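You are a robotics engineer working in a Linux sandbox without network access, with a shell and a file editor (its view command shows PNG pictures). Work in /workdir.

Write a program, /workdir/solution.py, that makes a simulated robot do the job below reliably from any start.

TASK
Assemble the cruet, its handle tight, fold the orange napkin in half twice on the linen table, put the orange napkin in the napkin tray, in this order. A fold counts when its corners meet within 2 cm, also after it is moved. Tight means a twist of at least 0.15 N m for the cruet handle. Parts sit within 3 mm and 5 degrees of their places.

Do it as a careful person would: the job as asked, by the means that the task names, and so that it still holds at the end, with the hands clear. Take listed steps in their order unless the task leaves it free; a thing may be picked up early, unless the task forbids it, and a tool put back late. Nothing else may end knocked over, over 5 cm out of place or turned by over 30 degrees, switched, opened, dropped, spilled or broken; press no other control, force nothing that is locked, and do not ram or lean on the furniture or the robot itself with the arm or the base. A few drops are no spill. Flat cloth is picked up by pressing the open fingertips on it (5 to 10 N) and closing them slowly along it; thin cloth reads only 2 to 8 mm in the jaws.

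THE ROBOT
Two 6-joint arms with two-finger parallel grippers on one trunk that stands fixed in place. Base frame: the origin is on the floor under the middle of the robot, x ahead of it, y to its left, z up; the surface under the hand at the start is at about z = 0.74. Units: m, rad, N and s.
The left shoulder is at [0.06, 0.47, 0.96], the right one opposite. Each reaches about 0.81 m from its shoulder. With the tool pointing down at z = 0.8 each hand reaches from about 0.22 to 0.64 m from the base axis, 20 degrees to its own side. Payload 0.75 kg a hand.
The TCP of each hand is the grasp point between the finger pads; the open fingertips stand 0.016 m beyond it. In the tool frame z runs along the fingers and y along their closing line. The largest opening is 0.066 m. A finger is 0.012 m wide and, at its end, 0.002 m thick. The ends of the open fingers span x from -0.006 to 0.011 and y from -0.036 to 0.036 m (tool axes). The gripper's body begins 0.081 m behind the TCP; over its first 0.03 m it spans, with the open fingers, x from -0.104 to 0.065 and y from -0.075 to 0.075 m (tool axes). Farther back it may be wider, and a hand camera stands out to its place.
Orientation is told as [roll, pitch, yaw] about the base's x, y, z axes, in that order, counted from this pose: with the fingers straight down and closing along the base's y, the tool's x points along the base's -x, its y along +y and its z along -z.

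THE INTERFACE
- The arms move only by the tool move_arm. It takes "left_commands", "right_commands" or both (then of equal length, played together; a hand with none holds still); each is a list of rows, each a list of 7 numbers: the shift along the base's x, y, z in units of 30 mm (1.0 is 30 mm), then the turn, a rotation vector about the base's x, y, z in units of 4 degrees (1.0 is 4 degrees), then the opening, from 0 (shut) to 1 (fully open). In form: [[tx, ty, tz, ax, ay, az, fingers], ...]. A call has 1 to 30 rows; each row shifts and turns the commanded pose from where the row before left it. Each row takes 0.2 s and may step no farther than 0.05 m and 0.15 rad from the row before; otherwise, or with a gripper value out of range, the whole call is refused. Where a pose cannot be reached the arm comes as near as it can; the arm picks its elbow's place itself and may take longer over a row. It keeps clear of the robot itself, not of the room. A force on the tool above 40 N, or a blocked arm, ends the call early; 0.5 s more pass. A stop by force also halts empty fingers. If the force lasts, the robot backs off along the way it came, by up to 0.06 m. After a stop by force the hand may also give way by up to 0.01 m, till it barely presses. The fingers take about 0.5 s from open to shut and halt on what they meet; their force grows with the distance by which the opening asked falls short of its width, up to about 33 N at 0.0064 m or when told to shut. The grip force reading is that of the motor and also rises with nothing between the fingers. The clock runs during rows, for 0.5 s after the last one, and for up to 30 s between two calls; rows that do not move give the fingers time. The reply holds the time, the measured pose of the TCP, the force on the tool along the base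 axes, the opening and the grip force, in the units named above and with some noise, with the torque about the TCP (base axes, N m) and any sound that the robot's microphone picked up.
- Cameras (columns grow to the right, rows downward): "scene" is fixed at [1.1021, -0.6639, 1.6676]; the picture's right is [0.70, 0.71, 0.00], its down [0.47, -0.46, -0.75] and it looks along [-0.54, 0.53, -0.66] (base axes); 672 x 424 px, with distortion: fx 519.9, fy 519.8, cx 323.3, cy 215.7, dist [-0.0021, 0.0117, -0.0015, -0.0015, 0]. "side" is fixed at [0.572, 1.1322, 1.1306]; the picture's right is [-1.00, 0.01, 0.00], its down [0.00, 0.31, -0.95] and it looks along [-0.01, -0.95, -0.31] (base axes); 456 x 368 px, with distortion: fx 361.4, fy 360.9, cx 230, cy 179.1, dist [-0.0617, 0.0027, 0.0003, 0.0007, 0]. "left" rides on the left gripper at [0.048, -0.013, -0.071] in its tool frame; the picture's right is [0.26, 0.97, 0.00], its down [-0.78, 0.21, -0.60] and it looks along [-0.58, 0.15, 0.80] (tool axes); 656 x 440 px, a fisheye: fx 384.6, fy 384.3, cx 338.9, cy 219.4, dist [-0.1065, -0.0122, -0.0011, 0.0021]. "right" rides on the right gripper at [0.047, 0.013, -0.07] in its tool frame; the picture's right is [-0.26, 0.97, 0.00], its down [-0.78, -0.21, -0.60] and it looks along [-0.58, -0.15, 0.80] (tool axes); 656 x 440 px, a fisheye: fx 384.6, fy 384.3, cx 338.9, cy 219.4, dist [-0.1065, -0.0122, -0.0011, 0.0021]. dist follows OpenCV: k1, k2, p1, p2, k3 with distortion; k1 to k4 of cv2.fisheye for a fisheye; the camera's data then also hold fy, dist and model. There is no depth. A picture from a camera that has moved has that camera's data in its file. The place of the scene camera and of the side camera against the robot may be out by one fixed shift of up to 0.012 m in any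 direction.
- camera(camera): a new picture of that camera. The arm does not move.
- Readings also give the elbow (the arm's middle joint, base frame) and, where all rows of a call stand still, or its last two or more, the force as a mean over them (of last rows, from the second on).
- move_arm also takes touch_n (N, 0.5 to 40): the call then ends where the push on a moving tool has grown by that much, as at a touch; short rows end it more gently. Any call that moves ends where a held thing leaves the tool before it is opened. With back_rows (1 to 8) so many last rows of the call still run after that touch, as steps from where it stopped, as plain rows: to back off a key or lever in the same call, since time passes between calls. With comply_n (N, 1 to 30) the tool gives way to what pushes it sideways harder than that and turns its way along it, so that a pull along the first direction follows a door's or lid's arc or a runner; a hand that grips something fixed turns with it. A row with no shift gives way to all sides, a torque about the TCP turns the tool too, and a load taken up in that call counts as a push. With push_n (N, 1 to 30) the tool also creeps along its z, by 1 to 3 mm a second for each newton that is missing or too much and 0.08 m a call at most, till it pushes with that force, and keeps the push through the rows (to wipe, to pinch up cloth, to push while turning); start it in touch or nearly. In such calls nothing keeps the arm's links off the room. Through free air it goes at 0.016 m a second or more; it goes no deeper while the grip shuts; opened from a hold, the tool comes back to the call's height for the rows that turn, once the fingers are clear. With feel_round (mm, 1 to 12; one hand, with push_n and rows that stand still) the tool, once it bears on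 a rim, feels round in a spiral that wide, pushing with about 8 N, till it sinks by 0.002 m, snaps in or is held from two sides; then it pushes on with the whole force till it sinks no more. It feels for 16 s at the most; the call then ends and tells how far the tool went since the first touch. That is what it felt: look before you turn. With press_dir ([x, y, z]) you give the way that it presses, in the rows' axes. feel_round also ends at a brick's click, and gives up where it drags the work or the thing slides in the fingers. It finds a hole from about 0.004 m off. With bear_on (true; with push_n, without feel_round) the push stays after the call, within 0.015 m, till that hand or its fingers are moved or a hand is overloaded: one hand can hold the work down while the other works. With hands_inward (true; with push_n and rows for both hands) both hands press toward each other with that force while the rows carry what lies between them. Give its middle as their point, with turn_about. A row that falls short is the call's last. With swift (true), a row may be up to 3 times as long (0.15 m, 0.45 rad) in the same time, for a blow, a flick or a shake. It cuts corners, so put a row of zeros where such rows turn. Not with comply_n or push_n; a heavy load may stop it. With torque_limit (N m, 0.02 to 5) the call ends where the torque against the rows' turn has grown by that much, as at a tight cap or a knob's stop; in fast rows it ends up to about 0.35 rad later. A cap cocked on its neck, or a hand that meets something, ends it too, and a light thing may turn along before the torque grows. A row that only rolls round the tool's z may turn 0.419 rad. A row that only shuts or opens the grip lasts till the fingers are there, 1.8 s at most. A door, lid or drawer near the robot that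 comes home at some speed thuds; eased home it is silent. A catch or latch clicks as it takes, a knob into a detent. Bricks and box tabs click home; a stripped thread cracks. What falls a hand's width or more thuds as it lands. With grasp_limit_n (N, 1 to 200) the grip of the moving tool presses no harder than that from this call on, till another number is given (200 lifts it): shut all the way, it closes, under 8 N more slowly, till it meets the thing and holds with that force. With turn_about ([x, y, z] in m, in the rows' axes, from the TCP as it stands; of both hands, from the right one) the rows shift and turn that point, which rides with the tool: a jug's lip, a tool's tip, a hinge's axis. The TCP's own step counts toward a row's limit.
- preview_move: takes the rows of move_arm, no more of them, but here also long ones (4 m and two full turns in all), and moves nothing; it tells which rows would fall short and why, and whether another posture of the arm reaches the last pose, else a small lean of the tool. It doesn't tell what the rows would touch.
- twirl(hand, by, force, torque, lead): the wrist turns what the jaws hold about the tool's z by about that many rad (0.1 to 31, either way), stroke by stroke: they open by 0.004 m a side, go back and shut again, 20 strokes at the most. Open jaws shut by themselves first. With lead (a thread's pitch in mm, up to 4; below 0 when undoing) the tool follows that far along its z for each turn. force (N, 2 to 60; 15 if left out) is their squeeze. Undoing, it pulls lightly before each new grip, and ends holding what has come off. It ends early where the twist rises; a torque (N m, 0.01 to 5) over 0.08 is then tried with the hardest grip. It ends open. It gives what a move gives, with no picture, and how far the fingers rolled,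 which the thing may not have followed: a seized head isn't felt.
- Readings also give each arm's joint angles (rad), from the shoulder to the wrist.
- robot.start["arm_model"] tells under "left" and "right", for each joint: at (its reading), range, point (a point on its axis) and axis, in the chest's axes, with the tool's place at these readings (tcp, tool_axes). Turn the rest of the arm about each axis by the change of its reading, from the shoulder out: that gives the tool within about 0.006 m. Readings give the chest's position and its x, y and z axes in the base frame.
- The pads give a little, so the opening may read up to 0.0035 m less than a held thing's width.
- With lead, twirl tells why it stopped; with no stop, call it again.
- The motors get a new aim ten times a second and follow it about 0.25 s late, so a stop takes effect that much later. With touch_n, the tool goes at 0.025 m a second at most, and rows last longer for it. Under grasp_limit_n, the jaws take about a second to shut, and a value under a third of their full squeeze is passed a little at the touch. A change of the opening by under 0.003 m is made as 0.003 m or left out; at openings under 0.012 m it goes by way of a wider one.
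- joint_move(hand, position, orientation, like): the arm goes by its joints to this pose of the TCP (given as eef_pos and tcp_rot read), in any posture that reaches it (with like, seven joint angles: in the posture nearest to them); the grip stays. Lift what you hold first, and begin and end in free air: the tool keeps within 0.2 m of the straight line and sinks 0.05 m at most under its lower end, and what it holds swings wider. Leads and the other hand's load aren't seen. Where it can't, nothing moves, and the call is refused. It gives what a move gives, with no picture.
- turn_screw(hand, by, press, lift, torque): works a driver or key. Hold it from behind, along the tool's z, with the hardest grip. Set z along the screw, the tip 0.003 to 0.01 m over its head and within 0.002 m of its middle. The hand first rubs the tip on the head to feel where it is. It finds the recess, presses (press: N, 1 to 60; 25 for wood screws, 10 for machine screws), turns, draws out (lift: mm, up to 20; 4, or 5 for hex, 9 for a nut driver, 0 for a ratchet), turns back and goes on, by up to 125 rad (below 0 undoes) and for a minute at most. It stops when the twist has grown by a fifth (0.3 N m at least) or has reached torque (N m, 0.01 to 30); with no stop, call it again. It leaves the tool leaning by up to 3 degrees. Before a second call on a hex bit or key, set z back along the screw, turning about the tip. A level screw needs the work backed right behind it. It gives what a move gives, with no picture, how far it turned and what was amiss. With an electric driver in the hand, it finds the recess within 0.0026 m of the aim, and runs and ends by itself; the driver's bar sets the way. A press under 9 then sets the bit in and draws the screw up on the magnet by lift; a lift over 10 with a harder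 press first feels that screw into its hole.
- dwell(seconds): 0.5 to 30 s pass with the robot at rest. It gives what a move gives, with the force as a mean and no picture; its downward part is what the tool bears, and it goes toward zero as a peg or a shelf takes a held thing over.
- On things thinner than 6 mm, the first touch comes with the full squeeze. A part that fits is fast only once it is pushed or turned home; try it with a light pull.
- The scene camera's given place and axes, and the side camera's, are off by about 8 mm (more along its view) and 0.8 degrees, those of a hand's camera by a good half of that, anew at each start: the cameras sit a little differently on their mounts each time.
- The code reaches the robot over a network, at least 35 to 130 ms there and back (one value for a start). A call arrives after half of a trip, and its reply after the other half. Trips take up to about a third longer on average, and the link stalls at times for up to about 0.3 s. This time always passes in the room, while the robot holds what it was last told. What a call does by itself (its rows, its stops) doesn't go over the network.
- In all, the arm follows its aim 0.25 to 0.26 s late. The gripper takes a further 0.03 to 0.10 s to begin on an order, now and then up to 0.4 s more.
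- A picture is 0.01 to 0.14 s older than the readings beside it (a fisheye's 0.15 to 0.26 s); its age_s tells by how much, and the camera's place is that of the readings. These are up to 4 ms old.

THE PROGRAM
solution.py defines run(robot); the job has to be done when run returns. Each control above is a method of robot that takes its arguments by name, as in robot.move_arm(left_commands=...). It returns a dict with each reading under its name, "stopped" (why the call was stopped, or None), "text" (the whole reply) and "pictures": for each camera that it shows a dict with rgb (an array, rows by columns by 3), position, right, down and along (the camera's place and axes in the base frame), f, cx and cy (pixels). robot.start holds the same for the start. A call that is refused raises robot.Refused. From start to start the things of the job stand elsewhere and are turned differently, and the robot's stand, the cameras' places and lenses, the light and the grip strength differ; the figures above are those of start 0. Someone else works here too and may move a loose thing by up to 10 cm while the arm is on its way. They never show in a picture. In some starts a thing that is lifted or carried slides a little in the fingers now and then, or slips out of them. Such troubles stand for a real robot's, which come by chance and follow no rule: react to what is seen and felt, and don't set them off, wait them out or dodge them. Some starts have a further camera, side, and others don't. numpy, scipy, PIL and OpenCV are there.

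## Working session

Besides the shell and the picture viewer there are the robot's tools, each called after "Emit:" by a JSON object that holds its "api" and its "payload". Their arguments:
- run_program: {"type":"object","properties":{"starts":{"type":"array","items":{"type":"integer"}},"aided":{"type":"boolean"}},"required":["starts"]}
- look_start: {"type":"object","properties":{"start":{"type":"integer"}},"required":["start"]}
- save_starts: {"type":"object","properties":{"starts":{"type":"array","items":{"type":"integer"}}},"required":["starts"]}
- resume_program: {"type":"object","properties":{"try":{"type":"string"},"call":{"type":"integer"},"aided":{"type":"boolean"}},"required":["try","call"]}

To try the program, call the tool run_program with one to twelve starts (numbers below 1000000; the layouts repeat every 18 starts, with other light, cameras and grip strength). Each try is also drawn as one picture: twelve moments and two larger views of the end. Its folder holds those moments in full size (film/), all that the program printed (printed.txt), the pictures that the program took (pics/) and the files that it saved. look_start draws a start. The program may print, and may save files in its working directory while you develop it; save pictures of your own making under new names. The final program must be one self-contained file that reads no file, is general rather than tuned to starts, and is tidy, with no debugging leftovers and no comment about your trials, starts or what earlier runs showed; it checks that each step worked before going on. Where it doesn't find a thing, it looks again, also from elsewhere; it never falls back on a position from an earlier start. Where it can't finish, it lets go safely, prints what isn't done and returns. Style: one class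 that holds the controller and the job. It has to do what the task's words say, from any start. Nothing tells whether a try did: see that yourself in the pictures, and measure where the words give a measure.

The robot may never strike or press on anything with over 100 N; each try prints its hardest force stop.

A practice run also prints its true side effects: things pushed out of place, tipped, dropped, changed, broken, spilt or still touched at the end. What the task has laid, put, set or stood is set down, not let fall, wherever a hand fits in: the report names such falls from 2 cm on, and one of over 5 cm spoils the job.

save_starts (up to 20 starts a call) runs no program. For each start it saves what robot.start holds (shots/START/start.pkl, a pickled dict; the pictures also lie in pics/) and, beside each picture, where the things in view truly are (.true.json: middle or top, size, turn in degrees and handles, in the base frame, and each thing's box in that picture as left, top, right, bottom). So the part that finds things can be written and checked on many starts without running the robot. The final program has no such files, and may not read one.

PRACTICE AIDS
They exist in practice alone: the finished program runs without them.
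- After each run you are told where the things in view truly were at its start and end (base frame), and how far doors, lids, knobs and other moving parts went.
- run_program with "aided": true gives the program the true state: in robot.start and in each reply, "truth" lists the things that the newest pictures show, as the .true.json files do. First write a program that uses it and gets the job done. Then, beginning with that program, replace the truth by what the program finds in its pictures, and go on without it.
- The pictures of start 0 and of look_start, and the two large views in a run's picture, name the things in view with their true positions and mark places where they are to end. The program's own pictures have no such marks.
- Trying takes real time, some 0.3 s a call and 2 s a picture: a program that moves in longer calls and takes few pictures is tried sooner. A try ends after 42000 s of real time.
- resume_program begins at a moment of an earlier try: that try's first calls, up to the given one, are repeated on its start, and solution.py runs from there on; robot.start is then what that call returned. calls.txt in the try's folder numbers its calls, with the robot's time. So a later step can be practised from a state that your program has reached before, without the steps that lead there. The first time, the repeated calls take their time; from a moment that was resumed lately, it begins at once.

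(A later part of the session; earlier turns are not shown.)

```bash
cd /workdir; cat src/10_head.py src/20_geom.py
```

```text
"""Assemble the cruet, fold the orange napkin twice and lay it in the napkin tray."""
import re
from itertools import cycle
from types import SimpleNamespace as Record

import cv2
import numpy as np
from scipy.optimize import least_squares
from scipy.spatial.transform import Rotation

HANDS = ("left", "right")
UP = np.array([0.0, 0.0, 1.0])
UPRIGHT = np.eye(3)
FINGERS_DOWN = np.diag([-1.0, 1.0, -1.0])
JOINTS = [0, 1, 3, 4, 5, 6]           # the readings that belong to real joints
OPENING = 0.066
TIP = 0.016                           # fingertips beyond the TCP
TIPS = np.array([0.0033, 0, TIP])     # their middle, in the tool frame
TABLE_Z = 0.74
TRAY_Z = TABLE_Z + 0.004              # floor of the cruet tray
CLOTH_Z = TABLE_Z + 0.001
SIDE = {"left": 1, "right": -1}

# A joint rests off its aim by its sag and its friction; both grow with gravity's lever (m).
SAG = np.array([0.0, 0.026, 0.018, 0.063, 0.040, 0.0])
FRICTION = np.array([0.0045, 0.001, 0.0, 0.0033, 0.0024, 0.0057])
FRICTION_BY_LEVER = np.array([0.0, 0.0154, 0.028, 0.058, 0.018, 0.0])

# How far an arm may be from its model (joints, shift, base tilt, turn of its camera), and the scene camera.
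ARM_DOUBT = np.r_[np.radians([1.2, 0.5, 0.5, 3, 3, 3]), [0.004] * 3, np.radians([0.3, 0.3, 0.4, 0.4, 0.4])]
SCENE_DOUBT = np.r_[[0.01] * 3, [0.012] * 3]

# How far a thing's place (3) and turn (3) may be from where it is expected.
ROUGH = [0.02, 0.02, 0.01, 0.06, 0.06, 0.2]
STANDING = [0.01, 0.01, 0.0015, 0.002, 0.002, 0.1]
GRIPPED = [0.005, 0.001, 0.005, 0.004, 0.04, 0.001]

# Merits of a match between a shape and a picture.
LIKELY, SURE = 0.45, 0.6
NO_MATCH = Record(merit=0.0)

# Straight edges of a finger's silhouette and two convex blocks that cover it:
# tool frame, y counted outward from the pad.
FINGER_EDGES = np.array([[(15.48, 17.39, -20), (8.2, 1.69, 16)],
                         [(7.5, 0.07, 15.86), (-1, 0.07, 15.86)],
                         [(-1.62, 0.07, 15.86), (-15.74, 3.94, -25)]]) / 1000
FINGER_BLOCKS = np.array([
    [(8.5, 0, 16), (-2, 0, 16), (8.5, 2, 16), (-2, 2, 16),
     (20, 5, -42), (20, 28, -42), (-22, 5, -42), (-22, 28, -42)],
    [(-22, 5, -42), (-22, 30, -42), (28, 6, -45), (28, 32, -45),
     (28, 7, -64), (28, 32, -64), (-32, 8, -70), (-32, 45, -70)]]) / 1000


def turned_shape(solids, circles, rims=()):
    """A thing made of upright tubes (x, y, inner r, outer r, z0, z1) with circular edges (x, y, r, z)."""
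    return Record(solids=np.array(solids) / 1000, circles=np.array([*rims, *circles]) / 1000, rims=len(rims))


def pot_shape(r):
    return turned_shape([(0, 0, 0, r, 0, 46), (0, 0, 0, 0.8 * r, 52, 58)],
                        [(0, 0, 0.8 * r, 58), (0, 0, 0.8 * r, 52), (0, 0, r, 46), (0, 0, r, 1.3)])


# grip_z: height of the fingertips on the part; seat: its place on the stand (m).
PARTS = {
    "column": Record(shape=turned_shape([(0, 0, 0, 10.3, 0, 55)], [(0, 0, 10.3, 55), (0, 0, 3.1, 55), (0, 0, 10.3, 0)]),
                     radius=0.0103, height=0.055, grip_z=0.02, seat=np.array([0, 0, 0.012]), colour="brown"),
    "handle": Record(shape=turned_shape([(0, 0, 0, 12.5, 20, 35.7), (0, 0, 0, 11, 0, 10.5), (0, 0, 0, 9, 36, 39)],
                                        [(0, 0, 12.5, 35.7), (0, 0, 12.5, 20), (0, 0, 11, 10.5), (0, 0, 11, 0)]),
                     radius=0.0125, height=0.041, grip_z=0.007, seat=np.array([0, 0, 0.067]), colour="gold"),
    "mustard": Record(shape=pot_shape(23.9), radius=0.024, height=0.062, grip_z=0.02,
                      seat=np.array([-0.0333, -0.0333, 0.012]), colour="gold"),
    "oregano": Record(shape=pot_shape(18.4), radius=0.0185, height=0.062, grip_z=0.02,
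                      seat=np.array([-0.0333, 0.0333, 0.012]), colour="green"),
    "pepper": Record(shape=pot_shape(20.9), radius=0.021, height=0.062, grip_z=0.02,
                     seat=np.array([0.0333, 0.0333, 0.012]), colour="black"),
    "salt": Record(shape=pot_shape(16), radius=0.016, height=0.062, grip_z=0.02,
                   seat=np.array([0.0333, -0.0333, 0.012]), colour="white"),
}
POTS = ("mustard", "oregano", "pepper", "salt")
RINGS = [(*PARTS[name].seat[:2] * 1000, PARTS[name].radius * 1000 + 4) for name in POTS]
RING_Z = 0.024
ROD_Z = 0.078
THREAD_Z = 0.070
CLEAR_Z = TRAY_Z + ROD_Z + 0.013      # above all of the cruet but its fitted handle
STAND_RADIUS = 0.0764
STAND = turned_shape(
    [(0, 0, 0, 76.4, 9, 12), (0, 0, 0, 2.8, 12, 76)] + [(x, y, r - 3.5, r, 12, 24) for x, y, r in RINGS],
    [(0, 0, 76.4, 12.3)] + [(x, y, r - inset, z) for x, y, r in RINGS for inset, z in ((3.5, 24), (0, 12.3), (3.5, 12))],
    [(x, y, r, 24) for x, y, r in RINGS])
BRASS = np.array([0.3, 0.7, -0.8])    # colour weights under which a ring's rim stands out

# Strokes that screw the handle on; for the last one the pads, which hold best, lie on its knob.
RUN_DOWN = Record(angle=4.0, step=0.135, grip_z=0.01, push=0.003, torque=0.06)
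NIP_UP = Record(angle=0.6, step=0.03, grip_z=0.022, push=0.007, torque=0.22)
TIGHT = 0.15

HALF = 0.177                          # of the napkin's side
RIM, RIM_Z = 0.23, TABLE_Z + 0.03     # the napkin tray's rim

# Where the arms reach well: the middle of the open napkin's near hem and of the folded one's, each facing
# into the cloth, and the point to which the strip's end is drawn before it is turned over.
OPEN_HEM = Record(origin=np.array([0.352, -0.01, CLOTH_Z]), yaw=0.0)
FOLDED_HEM = Record(origin=np.array([0.456, -0.1, CLOTH_Z]), yaw=0.94)
FAR_END = Record(origin=np.array([0.48, -0.05, CLOTH_Z]), yaw=-0.25)
RAISED_CORNER = np.array([0.395, -0.115, TABLE_Z + 0.16])
STRIP = 0.168

# How the napkin lies after no, one and two folds.
SPREAD = Record(name="open", size=(2 * HALF, 2 * HALF), yaw=OPEN_HEM.yaw)
HALVED = Record(name="folded in half", size=(2 * HALF, HALF), yaw=FOLDED_HEM.yaw - np.pi / 2)
QUARTERED = Record(name="folded twice", size=(HALF, HALF), yaw=FAR_END.yaw)
CREEP = (-0.0055, -0.009, 0.009)


def under(slants, rolls, gap=0.03, opening=0.06, height=0.005, grip=(0.025, 0.024), swivel=0.0, lean=0.0,
          pitch=0.78, spin=0.0):
    """A way to slip the lower finger under a raised hem.

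    slants, rolls: of the hand against the hem, as it enters and as it grips; gap: from the raised point;
    height: of the lower finger's tip; grip: how far from the corner's two edges; swivel: further slant for the grip;
    lean: of the hand as it looks for the corner; pitch, spin: of the tool."""
    return Record(**locals())


UNDER_PLEAT = under((0.65, 0.25), (0.5, 0.0), opening=0.055)
UNDER_CORNER = under((0.78, 0.3), (0.6, 0.0), gap=0.078, opening=OPENING, height=0.007)
UNDER_FOLD = under((0.7, 0.5), (0.8, 0.0), gap=0.008, height=0.007, grip=(0.022, 0.024), swivel=0.65)
UNDER_PAIR = under((0.79, 0.79), (0.55, 0.55), grip=(0.022, 0.024), lean=0.35, pitch=0.7, spin=np.pi)
UNDER_SIDE = under((0.28, 0.0), (0.35, 0.0), opening=0.055, grip=(0.028, 0.085), spin=np.pi)

# Tilts of the open and the shut hand with which the first fold is scooped up, in turn until both layers come.
BITES = ((0.01, 0.05), (0.035, 0.08), (-0.015, 0.025))

# Paths of the fingertips (ahead, height, pitch and the left hand's roll), with a look before each new leg.
LAYING_OUT = ((-0.02, 0.342), (0.06, 0.292), (0.16, 0.19, 0.1))
LAYING_BACK = ((0.175, 0.128, 0.2), (0.125, 0.09, 0.5), (0.065, 0.035, 0.4, 0.1))
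LAYING_ANEW = ((0.1, 0.085, 0.4), (0.165, 0.16, 0.15), (0.165, 0.135, 0.2), (0.12, 0.1, 0.5), (0.065, 0.043, 0.4, 0.1))
LAYING_DOWN = ((0.029, 0.012, 0.15),)
FLIPPING = (((-0.205, 0.17, -0.15),),
            ((-0.168, 0.158, -0.35), (-0.1, 0.092, -0.5), (-0.07, 0.06, -0.5)),
            ((-0.038, 0.022, -0.55), (-0.024, 0.006, -0.55)))
CARRYING = ((-0.17, 0.085, 0.7), (-0.06, 0.08, 0.7), (0.02, 0.05, 0.6), (0.05, 0.014, 0.3))


class Unfinished(Exception):
    """A step that could not be done."""


class Missed(Unfinished):
    """A try at the napkin that failed and may be made again."""


def turn(vector):
    return cv2.Rodrigues(np.asarray(vector, float))[0]


def turn_vector(matrix):
    return Rotation.from_matrix(matrix).as_rotvec()


def norm(vector):
    return np.linalg.norm(vector, axis=-1)


def unit(vector):
    return vector / (norm(vector)[..., None] + 1e-12)


def at_height(point, z):
    return np.array([point[0], point[1], z])


def heading(vector):
    return np.arctan2(vector[1], vector[0])


def bearing(yaw):
    return np.array([np.cos(yaw), np.sin(yaw), 0.0])


def pointing_down(yaw, lean=0.0):
    """Tool axes with the camera facing along yaw and the fingers leaning that way."""
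    return turn(UP * yaw) @ turn([0, -lean, 0]) @ FINGERS_DOWN


def pitched(hand, yaw, pitch, lean=0.0, spin=0.0):
    """Tool axes that close along yaw, with the fingers pitched that way and leaning toward the other hand.

    The camera faces the other hand too, unless the tool is spun about the fingers."""
    return turn(-pitch * bearing(yaw + np.pi / 2)) @ pointing_down(yaw - SIDE[hand] * np.pi / 2, lean) @ turn(spin * UP)


def upper_side(tool):
    """The way from the lower finger to the upper one."""
    return tool[:, 1] * np.sign(tool[2, 1])


def off(frame, ahead, left=0.0, height=CLOTH_Z - TABLE_Z):
    """The point so far ahead and to the left of a frame's origin, at a height over the table."""
    return at_height(frame.origin + turn(UP * frame.yaw) @ [ahead, left, 0], TABLE_Z + height)


def viewpoint(target, height, yaw, back):
    """A tool pose at a height over the table from which the hand's camera sees a target."""
    return at_height(target - back * bearing(yaw), TABLE_Z + height), pointing_down(yaw)


def forward(chain, angles):
    """TCP, tool axes, joint axes and joint points at these joint angles."""
    spin, shift, axes, points = np.eye(3), np.zeros(3), [], []
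    for axis, point, angle in zip(chain.axes, chain.points, angles - chain.rest):
        axes.append(spin @ axis)
        points.append(spin @ point + shift)
        step = turn(axis * angle)
        shift, spin = shift + spin @ (point - step @ point), spin @ step
    return spin @ chain.tcp + shift, spin @ chain.tool, np.array(axes), np.array(points)


def overreach(chain, pose, stretch):
    """By how much a pose takes the wrist beyond a share of the arm's length."""
    shoulder, elbow, wrist = chain.points[[1, 2, 4]]
    way = pose[0] + pose[1] @ chain.tool.T @ (wrist - chain.tcp) - shoulder
    return unit(way) * max(0.0, norm(way) - stretch * (norm(elbow - shoulder) + norm(wrist - elbow)))


def inverse(chain, pose, angles):
    """The joint angles near the given ones that bring the tool to a pose, or as near as the arm reaches."""
    pose = pose[0] - overreach(chain, pose, 0.993), pose[1]
    for _ in range(30):
        tcp, tool, axes, points = forward(chain, angles)
        error = np.r_[pose[0] - tcp, turn_vector(pose[1] @ tool.T)]
        if np.abs(error).max() < 1e-6:
            break
        slope = np.c_[np.cross(axes, tcp - points), axes].T
        step = np.linalg.solve(slope.T @ slope + 1e-5 * np.eye(6), slope.T @ error)
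        angles = angles + step / max(1.0, np.abs(step).max() / 0.3)
    return angles


def with_errors(chain, errors):
    """A chain with offsets of its six joints, a shift of its tool at rest and a tilt of its base."""
    bent = Record(**{**vars(chain), "rest": chain.rest - errors[:6]})
    tilt = turn([*errors[9:11], 0])
    shift = chain.tcp + errors[6:9] - tilt @ forward(bent, chain.rest)[0]
    return Record(rest=bent.rest, points=chain.points @ tilt.T + shift, axes=chain.axes @ tilt.T,
                  tcp=tilt @ chain.tcp + shift, tool=tilt @ chain.tool)


def joint_lead(chain, angles, senses):
    """How far each joint's aim has to lie beyond an angle that it approaches in the given sense."""
    tcp, tool, axes, points = forward(chain, angles)

    def lever(mass):
        return (np.cross(mass - points, -UP) * axes).sum(1)

    load = (lever(tcp + tool @ [0.005, 0, -0.107]) + lever(points[4]) * [0, 0.33, 0.33, 0, 0, 0]
            + lever(points[2]) * [0, 1.24, 0, 0, 0, 0])
    return senses * (FRICTION + FRICTION_BY_LEVER * np.abs(load)) - SAG * load


def between(start, end, count):
    """Evenly spaced poses from just after start up to end."""
    spin = turn_vector(end[1] @ start[1].T)
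    return [(start[0] + (end[0] - start[0]) * t, turn(spin * t) @ start[1]) for t in np.arange(1, count + 1) / count]


def project(view, points):
    """Pixels of points in space."""
    x, y, z = np.moveaxis((np.asarray(points) - view.place) @ view.axes, -1, 0)
    k = view.dist
    if view.fisheye:
        r = np.hypot(x, y) + 1e-12
        angle = np.minimum(np.arctan2(r, z), 1.4)
        gain = angle * np.polyval([k[3], k[2], k[1], k[0], 1], angle ** 2) / r
        return np.stack([x * gain, y * gain], -1) * view.focal + view.centre
    x, y = x / np.maximum(z, 1e-3), y / np.maximum(z, 1e-3)
    r2 = np.minimum(x * x + y * y, 2.0)
    gain = np.polyval([k[4], k[1], k[0], 1], r2)
    return np.stack([x * gain + 2 * k[2] * x * y + k[3] * (r2 + 2 * x * x),
                     y * gain + 2 * k[3] * x * y + k[2] * (r2 + 2 * y * y)], -1) * view.focal + view.centre


def sample(image, pixels):
    """Image values at pixels; zero outside."""
    grid = np.clip(pixels, -9, 9999).astype(np.float32).reshape(-1, pixels.shape[-2], 2)
    return cv2.remap(image, grid, None, cv2.INTER_LINEAR).reshape(pixels.shape[:-1] + image.shape[2:])


def level_grid(centre, half, step):
    """Points of a level square, rows along x and columns along y."""
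    ticks = np.arange(-half, half + step / 2, step)
    return np.stack(np.meshgrid(ticks, ticks, [0.0], indexing="ij"), -1)[:, :, 0] + centre


def unhidden(points, eye, solids):
    """Which points an eye above them sees past upright tubes."""
    slope = (eye - points)[:, :2] / np.maximum((eye - points)[:, 2:], 1e-4)
    seen = np.ones(len(points), bool)
    for x, y, inner, outer, z0, z1 in solids:
        low, high = np.maximum(z0 - points[:, 2], 0), z1 - points[:, 2]
        entry = points[:, :2] + slope * low[:, None] - (x, y)
        run = slope * (high - low)[:, None]
        nearest = norm(entry + run * np.clip(-(entry * run).sum(1) / (norm(run) ** 2 + 1e-14), 0, 1)[:, None])
        farthest = np.maximum(norm(entry), norm(entry + run))
        seen &= ~((high > low + 1e-4) & (nearest < outer - 1e-4) & (farthest > inner + 1e-4))
    return seen


def outline(shape, eye):
    """Points, tangents and rim flags of the edges that a shape shows to an eye, all in the shape's frame."""
    rows = []
    for index, (x, y, r, z) in enumerate(shape.circles):
        a = np.linspace(0, 2 * np.pi, int(np.clip(r * 3500, 24, 100)), endpoint=False)
        rows.append(np.c_[x + r * np.cos(a), y + r * np.sin(a), z + 0 * a,
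                          -np.sin(a), np.cos(a), 0 * a, 0 * a + (index < shape.rims)])
    for x, y, _, r, z0, z1 in shape.solids:
        toward = eye[:2] - (x, y)
        for side in (-1, 1):
            a = np.arctan2(toward[1], toward[0]) + side * np.arccos(min(1.0, r / (norm(toward) + 1e-9)))
            heights = np.arange(z0 + 0.002, z1 - 0.001, 0.002) if norm(toward) > 1.3 * r else []
            rows += [[(x + r * np.cos(a), y + r * np.sin(a), z, 0, 0, 1, 0)] for z in heights]
    rows = np.vstack(rows)
    rows = rows[unhidden(rows[:, :3], eye, shape.solids)]
    return rows[:, :3], rows[:, 3:6], rows[:, 6] > 0


def edge_normals(view, points, tangents):
    pixels = project(view, points)
    along = unit(project(view, points + 1e-4 * unit(tangents)) - pixels)
    return pixels, np.stack([-along[..., 1], along[..., 0]], -1)


def find_edges(image, pixels, normals, reach, weights=None):
    """Offset along each normal to the best edge within reach, and its strength.

    Where a row of weights isn't zero, only a fall of that mix of colours counts as an edge."""
    steps = np.arange(-reach - 1, reach + 1.01, 0.5)
    profile = sample(image, pixels[:, None] + normals[:, None] * steps[:, None])
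    change = profile[:, 2:] - profile[:, :-2]
    strength = norm(change)
    if weights is not None:
        fall = np.maximum(-(change * weights[:, None]).sum(2), 0)
        strength = np.where(weights.any(1)[:, None], fall, strength)
    before, here, after = strength[:, :-2], strength[:, 1:-1], strength[:, 2:]
    merit = (here >= after) * (here > before) * np.sqrt(here) * np.exp(-0.5 * (steps[2:-2] / (0.8 * reach)) ** 2)
    best = np.arange(len(pixels)), merit.argmax(1)
    fine = 0.25 * (before[best] - after[best]) / (before[best] - 2 * here[best] + after[best] - 1e-6)
    return steps[2:-2][best[1]] + np.clip(fine, -0.5, 0.5), here[best] * (merit[best] > 0)


def fit_shape(view, shape, pose, spread, slack, others=(), prior=None):
    """Lay a shape's edges on the picture's, which lie within slack (m) of them.

    spread: how far its place (3) and turn (3) may be from the prior."""
    place, axes = pose
    prior = prior or pose
    stiffness = np.diag(1 / np.square(spread))
    support, count = 0.0, 0
    scale = view.focal[0] / norm(place + axes @ shape.circles[0, [0, 1, 3]] - view.place)
    grain = max(1.0, 0.0004 * scale)
    for reach in np.round(np.geomspace(max(4.0, slack * scale / grain), 2.0, 5)):
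        local, tangents, rim = outline(shape, (view.place - place) @ axes)
        points = place + local @ axes.T
        pixels, normals = edge_normals(view, points, tangents @ axes.T)
        seen = (sample(view.free, pixels) > 0.99) & unhidden(points, view.place, others)
        count = seen.sum()
        if count < 15:
            return Record(place=place, axes=axes, support=0.0, count=count)
        local, pixels, normals = local[seen], pixels[seen], normals[seen]
        offsets, strength = find_edges(view.image, pixels, normals * grain, reach, rim[seen, None] * BRASS)
        targets, normals = pixels + normals * grain * offsets[:, None], normals / grain
        trust = np.clip((strength - 4) / 8, 0, 1) * np.where(rim[seen], max(1.0, reach / 2), 1.0)
        for _ in range(3):
            arms = local @ axes.T
            pixels = project(view, place + arms)
            miss = ((pixels - targets) * normals).sum(1)
            slope = np.stack([((project(view, place + arms + 1e-5 * e) - pixels) * normals).sum(1) / 1e-5
                              for e in np.eye(3)], 1)
            slope = np.c_[slope, np.cross(arms, slope)]
            weight = trust / (1 + (4 * miss / reach) ** 2) / (0.5 * reach) ** 2
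            drift = np.r_[place - prior[0], turn_vector(axes @ prior[1].T)]
            step = -np.linalg.solve(slope.T @ (slope * weight[:, None]) + stiffness,
                                    slope.T @ (weight * miss) + stiffness @ drift)
            place, axes = place + step[:3], turn(step[3:]) @ axes
        support = float(np.mean((np.abs(miss) < 1.2) * np.minimum(trust, 1)))
    return Record(place=place, axes=axes, support=support, count=count)


def circle_score(view, grid, radius, width):
    """How well a circle about each point of a level grid lies on edges of the picture."""
    step = grid[1, 0, 0] - grid[0, 0, 0]
    pixels = project(view, grid)
    flat = cv2.GaussianBlur(sample(view.image, pixels), (0, 0), 0.7)
    gx, gy = np.gradient(flat, axis=(0, 1))
    field = ((gx + 1j * gy) ** 2).sum(2)
    field *= cv2.erode(sample(view.free, pixels), np.ones((3, 3))) / (np.abs(field) + 60)
    spots = level_grid(np.zeros(3), step * np.ceil((radius + 3 * width) / step), step) @ [1, 1j, 0]
    band = np.exp(-0.5 * ((np.abs(spots) - radius) / width) ** 2)
    kernel = band / band.sum() * np.exp(2j * np.angle(spots))
    return sum(cv2.filter2D(np.ascontiguousarray(part(field)), -1, np.ascontiguousarray(part(kernel)),
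                            borderType=cv2.BORDER_CONSTANT) for part in (np.real, np.imag))


def peaks(score, count):
    """Indices of the highest local maxima of a map."""
    rows, columns = np.nonzero((score >= cv2.dilate(score, np.ones((7, 7)))) & (score > 0))
    order = np.argsort(-score[rows, columns])[:count]
    return list(zip(rows[order], columns[order]))


def hsv(rgb):
    """Hue (degrees, with the reds around 0), saturation and value of pixels."""
    converted = cv2.cvtColor(rgb.reshape(1, -1, 3).astype(np.float32) / 255, cv2.COLOR_RGB2HSV).reshape(rgb.shape)
    hue, saturation, value = np.moveaxis(converted, -1, 0)
    return (hue + 60) % 360 - 60, saturation, value


def coloured(rgb, colour):
    """Which pixels are of the named colour."""
    hue, saturation, value = hsv(rgb)
    return {"gold": (hue > 25) & (hue < 65) & (saturation > 0.35),
            "green": (hue > 70) & (hue < 180) & (saturation > 0.25),
            "brown": (hue > -25) & (hue < 36) & (saturation > 0.15) & (value < 0.85),
            "black": value < 0.4,
            "chrome": saturation * value < 0.25,
            "white": (saturation < 0.35) & (value > 0.35)}[colour]


def parting_hue(view):
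    """A hue between those that the napkin and the table have in this camera's colours."""
    hue, saturation, value = hsv(view.rgb[::4, ::4])
    cloth, wood = [np.median(np.r_[hue[(hue > low) & (hue < high) & (saturation > least) & (value > 0.4)], [usual] * 50])
                   for low, usual, high, least in ((5, 16, 25, 0.5), (27, 38, 70, 0.25))]
    return 0.35 * cloth + 0.65 * wood


def cloth_votes(view, grid):
    """For each point of a grid: 1 where the view shows orange cloth, -1 where it shows wood, else 0."""
    pixels = project(view, grid)
    rgb = sample(cv2.GaussianBlur(view.rgb, (0, 0), 0.8), pixels)
    hue, saturation, value = hsv(rgb)
    exposure = rgb[..., 0] / max(222.0, np.percentile(view.rgb[..., 0], 99.5))
    limit = np.minimum(np.interp(exposure, [0.3, 0.55, 0.9, 0.96, 1.0], [20, 22.5, 27, 29.5, 35]), parting_hue(view))
    cloth = (hue > 3) & (hue < limit) & (saturation > 0.42) & (value > 0.2)
    wood = (hue >= limit) & (hue < 70) & (value > 0.2)
    return (cloth.astype(np.float32) - wood) * (sample(view.free, pixels) > 0.99)


def largest_patch(mask):
    """The largest connected patch of a mask, with its holes filled."""
    mask = cv2.morphologyEx(mask.astype(np.uint8), cv2.MORPH_CLOSE, np.ones((3, 3)))
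    mask = cv2.morphologyEx(mask, cv2.MORPH_OPEN, np.ones((3, 3)))
    contours = cv2.findContours(mask, cv2.RETR_EXTERNAL, cv2.CHAIN_APPROX_NONE)[0]
    patch = np.zeros_like(mask)
    if contours:
        cv2.drawContours(patch, [max(contours, key=cv2.contourArea)], 0, 1, -1)
    return patch


def cloth_corner(view, near, inward, radius):
    """The cloth's corner within radius of near, where two edges leave in about the two inward directions, or None."""
    grid = level_grid(near, radius + 0.06, 0.001)
    patch = largest_patch(cloth_votes(view, grid) > 0)
    open_view = cv2.erode(sample(view.free, project(view, grid)), np.ones((7, 7)), borderValue=0) > 0.99
    rim = grid[(cv2.morphologyEx(patch, cv2.MORPH_GRADIENT, np.ones((3, 3))) > 0) & open_view][:, :2]
    close = rim[norm(rim - near[:2]) < radius]
    if len(close) < 20:
        return None
    ways = np.array(inward)[:, :2]
    corner = close[(close @ ways.sum(0)).argmin()]
    for band in (0.35, 0.15, 0.1):
        normals, levels = [], []
        for index, way in enumerate(ways):
            along, across = (rim - corner) @ way, (rim - corner) @ [-way[1], way[0]]
            edge = rim[(along > 0.004) & (along < 0.06) & (np.abs(across) < 0.002 + band * along)]
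            if len(edge) < 12:
                return None
            if np.ptp(edge @ way) > 0.025:
                line = np.linalg.svd(edge - edge.mean(0), full_matrices=False)[2][0]
                ways[index] = line * np.sign(line @ way)
            normals.append(np.array([-way[1], way[0]]))
            levels.append(normals[-1] @ edge.mean(0))
        if abs(ways[0] @ ways[1]) > 0.5:
            return None
        corner = np.linalg.solve(normals, levels)
    return at_height(corner, near[2])


def cloth_slopes(view, grid):
    """On a grid, vectors up to 1 long that point from wood into cloth where the view shows the two meet."""
    votes = cloth_votes(view, grid)
    cloth, wood = [cv2.GaussianBlur(np.float32(votes * sign > 0), (0, 0), 2) for sign in (1, -1)]
    return unit(np.stack(np.gradient(cloth - wood), -1)) * 4 * (cloth * wood)[..., None]


def fit_edges(views, frame, path, radius, swing):
    """Shift and turn a frame until a path in it has the cloth on its left and wood on its right; None if it hasn't."""
    step, best, path = 0.0015, NO_MATCH, np.array(path)
    runs = [np.linspace(start, end, int(norm(end - start) / 0.005) + 1)[1:-1] for start, end in zip(path, path[1:])]
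    points = np.vstack(runs)
    normals = np.vstack([np.tile(unit(run[1] - run[0]) @ [[0, 1], [-1, 0]], (len(run), 1)) for run in runs])
    grid = level_grid(at_height(frame.origin, CLOTH_Z), step * np.ceil((radius + norm(path).max()) / step + 2), step)
    slopes = sum(cloth_slopes(view, grid) * (0.3 / (0.1 + norm(grid - view.place)))[..., None] for view in views)
    shifts = level_grid(np.zeros(3), step * round(radius / step), step)
    for yaw in frame.yaw + np.linspace(-swing, swing, 41):
        spin = turn(UP * yaw)[:2, :2]
        cells = np.round(points @ spin.T / step).astype(int) + (len(grid) - len(shifts)) // 2
        merits = np.mean([slopes[x:x + len(shifts), y:y + len(shifts)] @ normal
                          for (x, y), normal in zip(cells, normals @ spin.T)], 0) - 0.3 * norm(shifts)
        if merits.max() > best.merit:
            best = Record(merit=merits.max(), yaw=yaw, origin=frame.origin + shifts.reshape(-1, 3)[merits.argmax()])
    return best if best.merit > 0.25 else None


def inward_ways(corners, index):
    return unit(corners[[index - 1, (index + 1) % 4]] - corners[index])


def cloth_outline(views, facing):
    """The cloth's points, area, turn and corners (near left, near right, far right, far left), or None."""
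    grid = level_grid(np.array([0.5, 0.05, CLOTH_Z]), 0.45, 0.002)
    votes = sum(cloth_votes(view, grid) / norm(grid - view.place) ** 3 for view in views)
    points = grid[largest_patch(votes > 0) > 0]
    if len(points) < 2000:
        return None
    yaw = nearest_quarter(np.radians(cv2.minAreaRect(np.float32(points[:, :2] * 1000))[2]), facing)
    diagonals = np.array([[-1, 1, 0], [-1, -1, 0], [1, -1, 0], [1, 1, 0]]) @ turn(UP * yaw).T
    return Record(points=points, area=len(points) * 0.002 ** 2, yaw=yaw, corners=points[(points @ diagonals.T).argmax(0)],
                  size=np.ptp(points @ turn(UP * yaw), axis=0)[:2])


def nearest_quarter(yaw, facing):
    """Of a square's four directions, the one nearest to facing."""
    return facing + (yaw - facing + np.pi / 4) % (np.pi / 2) - np.pi / 4


def square_rim(views, near):
    """The middle and turn of the napkin tray's rim, found by its four sides within 0.17 m of near, or None."""
    step, best = 0.002, NO_MATCH
    half = round(RIM / 2 / step)
    for yaw in np.radians(np.arange(45, 135, 2)):
        grid = level_grid(np.zeros(3), RIM / 2 + 0.17, step) @ turn(UP * yaw).T + near
        pixels = [project(view, grid) for view in views]
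        lights = [np.log(sample(view.image, at).sum(-1) + 30) for view, at in zip(views, pixels)]
        shown = [sample(view.free, at) > 0.99 for view, at in zip(views, pixels)]
        sides = []
        for axis, window in enumerate(((2 * half - 20, 3), (3, 2 * half - 20))):
            edges = sum(np.minimum(np.abs(np.gradient(light, axis=axis)) / 0.04, 1) * seen
                        for light, seen in zip(lights, shown)) / np.maximum(sum(shown), 1)
            sides += [np.roll(cv2.blur(edges, window), shift, axis) for shift in (-half, half)]
        merits = (np.prod(sides, 0).clip(0) ** 0.25)[half:-half, half:-half]
        if merits.max() > best.merit:
            best = Record(merit=merits.max(), yaw=yaw, origin=grid[half:-half, half:-half].reshape(-1, 3)[merits.argmax()])
    return best if best.merit > 0.3 else None
```

```bash
cd /workdir; cat src/30_control.py src/40_see.py src/80_run.py
```

```text
class Job:
    """The controller of both arms and the steps of the job."""

    def __init__(self, robot):
        self.robot = robot
        self.reading = robot.start
        self.arms = {hand: self.arm_record(hand) for hand in HANDS}
        self.stand = None             # pose of the cruet stand
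        self.places = {}              # foot of each part where it was last seen
        self.handled = set()          # the parts that have been in the hand
        self.seated = set()           # the parts that are on the stand
        self.sightings = []           # views with the pixels of landmarks in them
        self.marks = {}               # where each landmark lies
        self.scene_error = np.zeros(6)
        self.held = None              # pose of the part in the right hand, in the tool frame
        self.napkin = None            # its outline where it was last seen
        self.taken = {}               # the pose in which each hand last shut on the napkin
        self.span = 0.0               # between the fingertips that hold the napkin's hem
        self.bites = cycle(BITES)     # how the fold is scooped up next
        self.grips = {}               # how each hand holds its corner

    # ---- Arms ----

    def arm_record(self, hand):
        start = self.robot.start
        model, chest = start["arm_model"][hand], np.array(start["chest position"])
        chain = Record(rest=np.array(model["at"])[JOINTS], points=np.array(model["point"])[JOINTS] + chest,
                       axes=unit(np.array(model["axis"])[JOINTS]), tcp=np.array(model["tcp"]) + chest,
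                       tool=turn(turn_vector(np.array(model["tool_axes"]).T)))
        arm = Record(read=chain, true=chain, skew=np.zeros(3), senses=np.zeros(6), aim=self.read_pose(hand),
                     opening=OPENING, ranges=np.array(model["range"])[JOINTS])
        picture = start["pictures"][hand]
        tcp, tool = arm.aim
        arm.mount = (tool.T @ (picture["position"] - tcp), tool.T @ self.camera_axes(picture))
        return arm

    def read_pose(self, hand):
        return (np.array(self.reading[hand + "_eef_pos"]),
                Rotation.from_euler("xyz", self.reading[hand + "_tcp_rot"]).as_matrix() @ FINGERS_DOWN)

    def angles(self, hand):
        return inverse(self.arms[hand].read, self.read_pose(hand), np.array(self.reading[hand + "_joint angles"])[JOINTS])

    def pose(self, hand):
        """Where the tool truly is."""
        return forward(self.arms[hand].true, self.angles(hand))[:2]

    def tips(self, hand):
        place, tool = self.pose(hand)
        return place + tool @ TIPS

    def reaches(self, hand, pose):
        arm = self.arms[hand]
        if overreach(arm.true, pose, 0.98).any():
            return False
        angles = inverse(arm.true, pose, self.angles(hand))
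        return np.minimum(angles - arm.ranges[:, 0], arm.ranges[:, 1] - angles).min() > 0.025

    def tips_at(self, hand, place, tool, axis=None):
        """The pose with the fingertips at a place; to reach it the tool leans about an axis, or its closing line."""
        axis = tool[:, 1] if axis is None else axis
        tools = [turn(lean * axis) @ tool for lean in sorted(np.arange(-35, 36) * 0.04, key=abs)]
        poses = [(place - leaning @ TIPS, leaning) for leaning in tools if leaning[2, 2] < -0.7]
        return next((pose for pose in poses if self.reaches(hand, pose)),
                    min(poses, key=lambda pose: norm(overreach(self.arms[hand].true, pose, 0.9))))

    def width(self, hand):
        return self.reading[hand + "_grip_width"]

    def send(self, aims, **options):
        """Play commanded poses, one a row, in as many calls as it takes; returns why it stopped early, if it did."""
        for first in range(0, max(map(len, aims.values())), 30):
            stopped = self.play({hand: poses[first:first + 30] for hand, poses in aims.items()}, **options)
            if stopped:
                return stopped
        return None

    def play(self, aims, openings=(), **options):
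        """One call of move_arm, keeping track of the pose and the opening that each hand is left aiming at."""
        passed = {hand: [self.arms[hand].aim] for hand in aims}
        for hand, poses in aims.items():
            arm, rows = self.arms[hand], []
            for row, (place, tool) in enumerate(poses):
                arm.opening = openings[row] if row < len(openings) else arm.opening
                shift, spin = place - arm.aim[0], turn_vector(tool @ arm.aim[1].T)
                shift, spin = shift / max(1, norm(shift) / 0.049), spin / max(1, norm(spin) / 0.148)
                rows.append([*map(float, shift / 0.03), *map(float, spin / np.radians(4)), float(arm.opening / OPENING)])
                arm.aim = arm.aim[0] + shift, turn(spin) @ arm.aim[1]
                passed[hand].append(arm.aim)
            options[hand + "_commands"] = rows
        self.reading = self.robot.move_arm(**options)
        stopped = self.reading["stopped"] or "".join(self.reading["text"].partition("out of reach")[1:]).split("\n")[0]
        for hand in aims if stopped else ():
            arm, (place, tool) = self.arms[hand], self.read_pose(hand)
            if "row's line" in stopped or not self.reading["stopped"]:
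                row = int(re.search(r"rows? (\d+)", stopped)[1])
                start, end = passed[hand][row - 1:row + 1]
                way = unit(end[0] - start[0]) * (norm(end[0] - start[0]) > 1e-6)
                arm.aim = end[0] + way * ((place - end[0]) @ way), end[1]
            else:
                arm.aim = place, tool
        return stopped

    def follow(self, paths, rest=1, **options):
        """Lead the hands through true poses, one a row, with their joints' sag and friction made up for."""
        aims = {}
        for hand, path in paths.items():
            arm, angles, aims[hand] = self.arms[hand], self.angles(hand), []
            for pose in path:
                wanted = inverse(arm.true, pose, angles)
                arm.senses = np.clip(arm.senses + (wanted - angles) / 0.001, -1, 1)
                angles = wanted
                led = np.clip(angles + joint_lead(arm.read, angles, arm.senses), *(arm.ranges + [0.025, -0.025]).T)
                aims[hand].append(forward(arm.read, led)[:2])
            aims[hand] += aims[hand][-1:] * rest
        return self.send(aims, **options)

    def move(self, *goals, step=0.025, **options):
        """Move in straight lines through goals, each a dict of a true pose for every hand that takes part."""
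        paths = {hand: [self.pose(hand)] for hand in goals[0]}
        for goal in goals:
            count = max(max(norm(goal[hand][0] - path[-1][0]) / step,
                            norm(turn_vector(goal[hand][1] @ path[-1][1].T)) / 0.11) for hand, path in paths.items())
            for hand, path in paths.items():
                path += between(path[-1], goal[hand], int(count) + 1)
        return self.follow({hand: path[1:] for hand, path in paths.items()}, **options)

    def settle(self, hand, pose, point, within=0.0006):
        """Come down on a pose in the same way again and again, aiming off by the last miss of a point of the tool."""
        arm, (place, axes) = self.arms[hand], pose
        angles = inverse(arm.true, pose, self.angles(hand))
        arm.senses = np.where(inverse(arm.true, (place - 0.01 * UP, axes), angles) < angles, -1.0, 1.0)
        for attempt in range(8):
            angles = inverse(arm.true, (place, axes), angles)
            back = angles + joint_lead(arm.read, angles, -arm.senses) - 0.006 * arm.senses
            ahead = angles + joint_lead(arm.read, angles, arm.senses)
            self.send({hand: [forward(arm.read, back + (ahead - back) * t)[:2] for t in (0, 0, 0.6, 0.85, 1, 1)]})
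            tcp, tool = self.pose(hand)
            miss = pose[0] - tcp + (pose[1] - tool) @ point
            if norm(miss * [1, 1, 0.3]) < within + 0.00005 * attempt:
                break
            place = place + miss / min(attempt + 1.3, 3)

    def lower(self, hand, depth, step=0.002, **options):
        """Shift the aim truly straight down, so that the joints keep their lead."""
        arm = self.arms[hand]
        aim = inverse(arm.read, arm.aim, self.angles(hand))
        tcp, tool = forward(arm.true, aim)[:2]
        path = between((tcp, tool), (tcp - depth * UP, tool), min(int(abs(depth) / step) + 1, 29))
        return self.send({hand: [forward(arm.read, inverse(arm.true, pose, aim))[:2] for pose in path + path[-1:]]},
                         **options)

    def roll(self, hand, angle, step, **options):
        """Turn the wrist alone, clockwise as the tool sees it."""
        place, tool = self.arms[hand].aim
        turns = np.linspace(0, angle, int(abs(angle) / step) + 2)[1:]
        return self.send({hand: [(place, tool @ turn(UP * a)) for a in turns]}, **options)

    def relax(self, hand):
        """Take the lead for friction out of the aim, so that the arm stays put when shaken."""
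        arm, angles = self.arms[hand], self.angles(hand)
        arm.senses = np.zeros(6)
        self.send({hand: [forward(arm.read, angles + joint_lead(arm.read, angles, arm.senses))[:2]]})

    def stay(self, hands, rows, **options):
        return self.send({hand: [self.arms[hand].aim] * rows for hand in hands}, **options)

    def set_opening(self, hands, opening, rows=3, **options):
        for hand in hands:
            self.arms[hand].opening = min(opening, OPENING)
        return self.stay(hands, rows, **options)

    def reset_aim(self, hand):
        """In free air, give the arm an absolute aim, so that the commanded pose is known exactly."""
        place, tool = self.read_pose(hand)
        place = place + 0.01 * UP
        try:
            self.reading = self.robot.joint_move(hand=hand, position=place.tolist(),
                                                 orientation=list(self.reading[hand + "_tcp_rot"]),
                                                 like=list(self.reading[hand + "_joint angles"]))
        except self.robot.Refused:
            return
        self.arms[hand].aim = place, tool

    # ---- Cameras ----

    @staticmethod
    def camera_axes(picture):
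        return turn(turn_vector(np.array([picture["right"], picture["down"], picture["along"]]).T))

    def look(self, camera):
        """A new picture with its camera's true pose and a mask of the pixels that show the room."""
        picture = self.robot.camera(camera=camera)["pictures"][camera]
        rgb = np.asarray(picture["rgb"], np.float32)
        view = Record(camera=camera, rgb=rgb, image=cv2.GaussianBlur(255 * (rgb / 255) ** 0.75, (0, 0), 0.7),
                      focal=np.array([picture["f"], picture.get("fy", picture["f"])]),
                      centre=np.array([picture["cx"], picture["cy"]]), dist=np.array(picture.get("dist", [0.0] * 5)),
                      fisheye=picture.get("model") == "fisheye",
                      given=(np.array(picture["position"]), self.camera_axes(picture)))
        free = np.zeros(rgb.shape[:2], np.float32)
        free[1:-1, 1:-1] = 1
        if camera in HANDS:
            view.angles = self.angles(camera)
            view.place, view.axes = self.arms[camera].mount
            for side in (-1, 1):
                for block in (FINGER_BLOCKS + [0, self.width(camera) / 2, 0]) * [1, side, 1]:
                    cloud = np.linspace(block[:, None], block[None], 6).reshape(-1, 3)
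                    cv2.fillConvexPoly(free, cv2.convexHull(project(view, cloud).astype(np.int32)), 0)
        view.free = cv2.erode(free, np.ones((7, 7)))
        return self.located(view)

    def located(self, view):
        """The view with its camera's pose as the calibration now has it."""
        if view.camera in HANDS:
            arm = self.arms[view.camera]
            tcp, tool = forward(arm.true, view.angles)[:2]
            skewed = tool @ turn(arm.skew)
            view.place, view.axes = tcp + TIP * tool[:, 2] + skewed @ (arm.mount[0] - TIP * UP), skewed @ arm.mount[1]
        else:
            view.place, view.axes = view.given[0] + self.scene_error[:3], turn(self.scene_error[3:]) @ view.given[1]
        return view

    def calibrate_camera(self, hand):
        """Find the hand camera's place on the tool from the dark fingers' edges; returns the share that fits."""
        arm, view = self.arms[hand], self.look(hand)
        view.place, view.axes = arm.mount
        points, tangents = [], []
        for side in (-1, 1):
            for start, end in (FINGER_EDGES + [0, self.width(hand) / 2, 0]) * [1, side, 1]:
                points.append(np.linspace(start, end, 22)[1:-1])
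                tangents.append(np.tile((end - start) * side, (20, 1)))
        points, tangents = np.vstack(points), np.vstack(tangents)
        normals = edge_normals(view, points, tangents)[1]
        ticks = np.arange(-0.016, 0.0161, 0.001)
        shifts = np.stack(np.meshgrid(ticks, ticks[4:-4], ticks), -1).reshape(-1, 1, 3)
        pixels = project(view, points[::3] - shifts)
        light = np.log(cv2.GaussianBlur(view.rgb.max(2), (0, 0), 1.5) + 20)
        contrast = sample(light, pixels + 4 * normals[::3]) - sample(light, pixels - 4 * normals[::3])
        shift = shifts[np.clip(contrast, -0.8, 0.8).sum(1).argmax(), 0]
        for reach in (6, 3, 2):
            pixels, normals = edge_normals(view, points - shift, tangents)
            offsets, strength = find_edges(view.image, pixels, normals, reach, np.full((len(pixels), 3), -0.5))
            targets, good = pixels + normals * offsets[:, None], strength > 10
            fit = least_squares(lambda s: ((project(view, points - s) - targets) * normals).sum(1) * good, shift,
                                loss="soft_l1", f_scale=0.4, x_scale=0.001)
            shift = fit.x
        share = np.mean(good & (np.abs(fit.fun) < 1.2))
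        if share > 0.6:
            arm.mount = arm.mount[0] + shift, arm.mount[1]
        return share

    def note_marks(self, view, marks):
        """Keep the pixels at which a view shows landmarks."""
        if marks:
            self.marks.update(marks)
            self.sightings.append((view, list(marks), project(view, list(marks.values()))))

    def calibrate_arms(self):
        """Fit the arms' and cameras' errors to all landmarks seen; returns the share of sightings that agree."""
        doubt, names = np.r_[ARM_DOUBT, ARM_DOUBT, SCENE_DOUBT], list(self.marks)

        def misses(values):
            *arm_errors, self.scene_error = np.split(values[:len(doubt)] * doubt, [len(ARM_DOUBT), -6])
            for arm, errors in zip(self.arms.values(), arm_errors):
                arm.true, arm.skew = with_errors(arm.read, errors), errors[-3:]
            for name, place in zip(names, values[len(doubt):].reshape(-1, 2) / 100):
                self.marks[name] = at_height(place, self.marks[name][2])
            return np.concatenate([(project(self.located(view), [self.marks[name] for name in seen]) - pixels).ravel()
                                   for view, seen, pixels in self.sightings])

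        def costs(values, scale):
            miss = misses(values)
            return np.r_[2 * np.sign(miss) * scale * np.sqrt(np.log1p((miss / scale) ** 2)), values[:len(doubt)]]

        values = np.r_[np.zeros(len(doubt)), np.ravel([self.marks[name][:2] for name in names]) * 100]
        for scale in (20.0, 1.5):
            values = least_squares(costs, values, args=(scale,), max_nfev=25).x
        return np.mean(np.abs(misses(values)) < 2)

    # ---- Seeing the cruet ----

    def solids(self, *but):
        """The tubes that make up everything known on the cruet tray, in the base frame."""
        things = [(PARTS[name].shape, place, UPRIGHT) for name, place in self.places.items() if name not in but]
        if self.stand and "stand" not in but:
            things.append((STAND, *self.stand))
        return [(*(place + axes @ [x, y, 0])[:2], inner, outer + 0.001, z0 + place[2], z1 + place[2])
                for shape, place, axes in things for x, y, inner, outer, z0, z1 in shape.solids]

    def fit_stand(self, view, pose, spread):
        """Fit the stand, with the parts that sit on it, to a picture."""
        shape = Record(**vars(STAND))
        for name in sorted(self.seated):
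            x, y, z = PARTS[name].seat
            shape.solids = np.r_[shape.solids, PARTS[name].shape.solids + (x, y, 0, 0, z, z)]
            shape.circles = np.r_[shape.circles, PARTS[name].shape.circles[:1] + (x, y, 0, z)]
        return fit_shape(view, shape, pose, spread, 0.004, self.solids("stand", *self.seated))

    def search_stand(self, view, near, spread):
        """Search a picture for the stand's four rings, or the caps of the pots in them, and fit the stand to it."""
        grid = level_grid(at_height(near, TRAY_Z), 0.24, 0.001)
        scores = []
        for name in POTS:
            part = PARTS[name]
            radius, z = part.shape.circles[0, 2:] + (0, part.seat[2]) if name in self.seated else (part.radius + 0.002, RING_Z)
            scores.append(cv2.dilate(circle_score(view, grid + z * UP, radius, 0.0015), np.ones((5, 5))))
        guesses = []
        for yaw in np.radians(np.arange(0, 360, 5)):
            spots = [np.round(turn(UP * yaw) @ PARTS[name].seat / 0.001).astype(int)[:2] for name in POTS]
            total = sum(np.roll(score, -spot, (0, 1)) for score, spot in zip(scores, spots))
            total = cv2.blur(total, (3, 3))
            best = np.unravel_index(total.argmax(), total.shape)
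            guesses.append((total[best], yaw, grid[best]))
        guesses = [g for i, g in enumerate(guesses) if g[0] >= max(guesses[i - 1][0], guesses[(i + 1) % 72][0])]
        fits = [self.fit_stand(view, (place, turn(UP * yaw)), spread)
                for _, yaw, place in sorted(guesses, key=lambda g: -g[0])[:4]]
        return max(fits, key=lambda fit: fit.support)

    def colour_share(self, view, name, fit, others):
        """How much of a fitted part shows the colours that it should."""
        part = PARTS[name]
        _, _, radius, z = part.shape.circles[0]
        patches = [(part.colour, 0.65 * radius, z + 0.003 * (name == "handle"))]
        if name in POTS:
            patches = [("chrome", 0.7 * radius, z + 0.002), (part.colour, 0.93 * part.radius, 0.048)]
        shares = []
        for colour, r, z in patches:
            a = np.linspace(0, 2 * np.pi, 40, endpoint=False)
            local = np.c_[r * np.cos(a), r * np.sin(a), z + 0 * a]
            if name in POTS:
                local = local[unhidden(local, (view.place - fit.place) @ fit.axes, part.shape.solids)]
            points = fit.place + local @ fit.axes.T
            pixels = project(view, points)
            seen = (sample(view.free, pixels) > 0.99) & unhidden(points, view.place, others)
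            shares.append(coloured(sample(view.rgb, pixels), colour)[seen].mean() if seen.sum() > 3 else 0.0)
        return min(shares)

    def search_part(self, view, name, near, half):
        """The best match for an upright part whose foot lies within half of near."""
        part, others = PARTS[name], self.solids(name)
        grid = level_grid(near, half + 0.025, 0.001)
        score = sum(weight * circle_score(view, grid + UP * z, radius, 0.0008)
                    for weight, (_, _, radius, z) in zip((1, 0.5), part.shape.circles[[0, 2]]))
        score[np.abs(grid - near)[..., :2].max(2) > half] = 0
        for x, y, inner, outer, _, z1 in others:
            if inner == 0 and outer > 0.005 and z1 > near[2] + 0.008:
                score[norm(grid[..., :2] - (x, y)) < outer + part.radius - 0.008] = 0
        fits, tracked = [], half < 0.03
        for peak in peaks(score, 4 if tracked else 14):
            fit = fit_shape(view, part.shape, (grid[peak], UPRIGHT), STANDING, 0.0025, others)
            colour = np.clip(self.colour_share(view, name, fit, others) / 0.6, 0.75 * tracked, 1.0)
            fit.merit = fit.support * colour * min(1.0, fit.count / 100)
            fits.append(fit)
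        return max(fits, key=lambda fit: fit.merit, default=NO_MATCH)

    def seat(self, name):
        return self.stand[0] + self.stand[1] @ PARTS[name].seat

    def note_stand(self, fit):
        self.stand = fit.place, turn(UP * heading(fit.axes[:, 0]))
        self.places.update({name: self.seat(name) for name in self.seated})

    def sight_stand(self, view):
        """Bring the stand's pose up to date; returns whether the view shows the stand."""
        fit = self.fit_stand(view, self.stand, STANDING)
        if fit.support < 0.55:
            fit = self.search_stand(view, self.stand[0], STANDING)
        if fit.support < 0.55 or fit.count < 120:
            return False
        self.note_stand(fit)
        return True

    def best_match(self, view, name):
        """The best match for an upright part: where it was, else round the stand or, once handled, on it."""
        centre, best = self.stand[0], NO_MATCH
        searches = [(self.places[name], 0.02)] if name in self.places else []
        searches.append((centre - 0.001 * UP, 0.3))
        if name in self.handled:
            searches += [(self.seat(name), 0.01)] + [(centre + UP * z, STAND_RADIUS) for z in (0.012, RING_Z)]
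        for near, half in searches:
            if best.merit < SURE:
                best = max(best, self.search_part(view, name, near, half), key=lambda fit: fit.merit)
        return best

    def sight_part(self, view, name):
        """Bring an upright part's place up to date; returns whether the view shows the part."""
        fit = self.best_match(view, name)
        if fit.merit > LIKELY:
            self.places[name] = fit.place
        return fit.merit > LIKELY

    def sight_held(self, view, name):
        """Bring the held part's pose up to date, as it may have slid; returns whether the view shows it."""
        tcp, tool = self.pose("right")
        riding = Record(**{**vars(view), "place": (view.place - tcp) @ tool, "axes": tool.T @ view.axes})
        shape, (place, axes) = PARTS[name].shape, self.held
        fit = fit_shape(riding, shape, self.held, GRIPPED, 0.003)
        slid = [(0, z, 0) for z in np.arange(-0.004, 0.025, 0.002)]
        swung = [(x, z, pitch) for x in (-0.005, 0, 0.005) for z in (-0.005, 0, 0.005, 0.01) for pitch in (-0.2, 0, 0.2)]
        for enough, changes in ((0.8, slid), (0.6, swung)):
            for x, z, pitch in changes if fit.support < enough else ():
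                guess = turn([0, pitch, 0]) @ (place + [x, 0, z]), turn([0, pitch, 0]) @ axes
                fit = max(fit, fit_shape(riding, shape, guess, GRIPPED, 0.002), key=lambda fit: fit.support)
        if fit.support > 0.45:
            self.held = fit.place, fit.axes
        self.places[name] = self.held_pose()[0]
        return fit.support > 0.45

    # ---- The whole job ----

    def persist(self, step):
        """Do a step, beginning anew when the napkin was missed."""
        for attempts_left in (3, 2, 1, 0):
            try:
                return step()
            except Missed:
                if not attempts_left:
                    raise
                self.set_down()

    def run(self):
        steps = [("looking round", self.survey), ("assembling the cruet", self.assemble_cruet),
                 ("the napkin's first fold", self.first_fold), ("its second fold", self.second_fold),
                 ("putting it in the napkin tray", self.put_away)]
        try:
            while steps:
                self.persist(steps[0][1])
                steps.pop(0)
            print("The cruet is assembled and the folded napkin lies in its tray.")
        except (Unfinished, self.robot.Refused) as trouble:
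            print(f"Stopped because {trouble}. Not done: {', '.join(name for name, _ in steps)}.")
            self.set_down()
        self.stand_back()


def run(robot):
    Job(robot).run()
```

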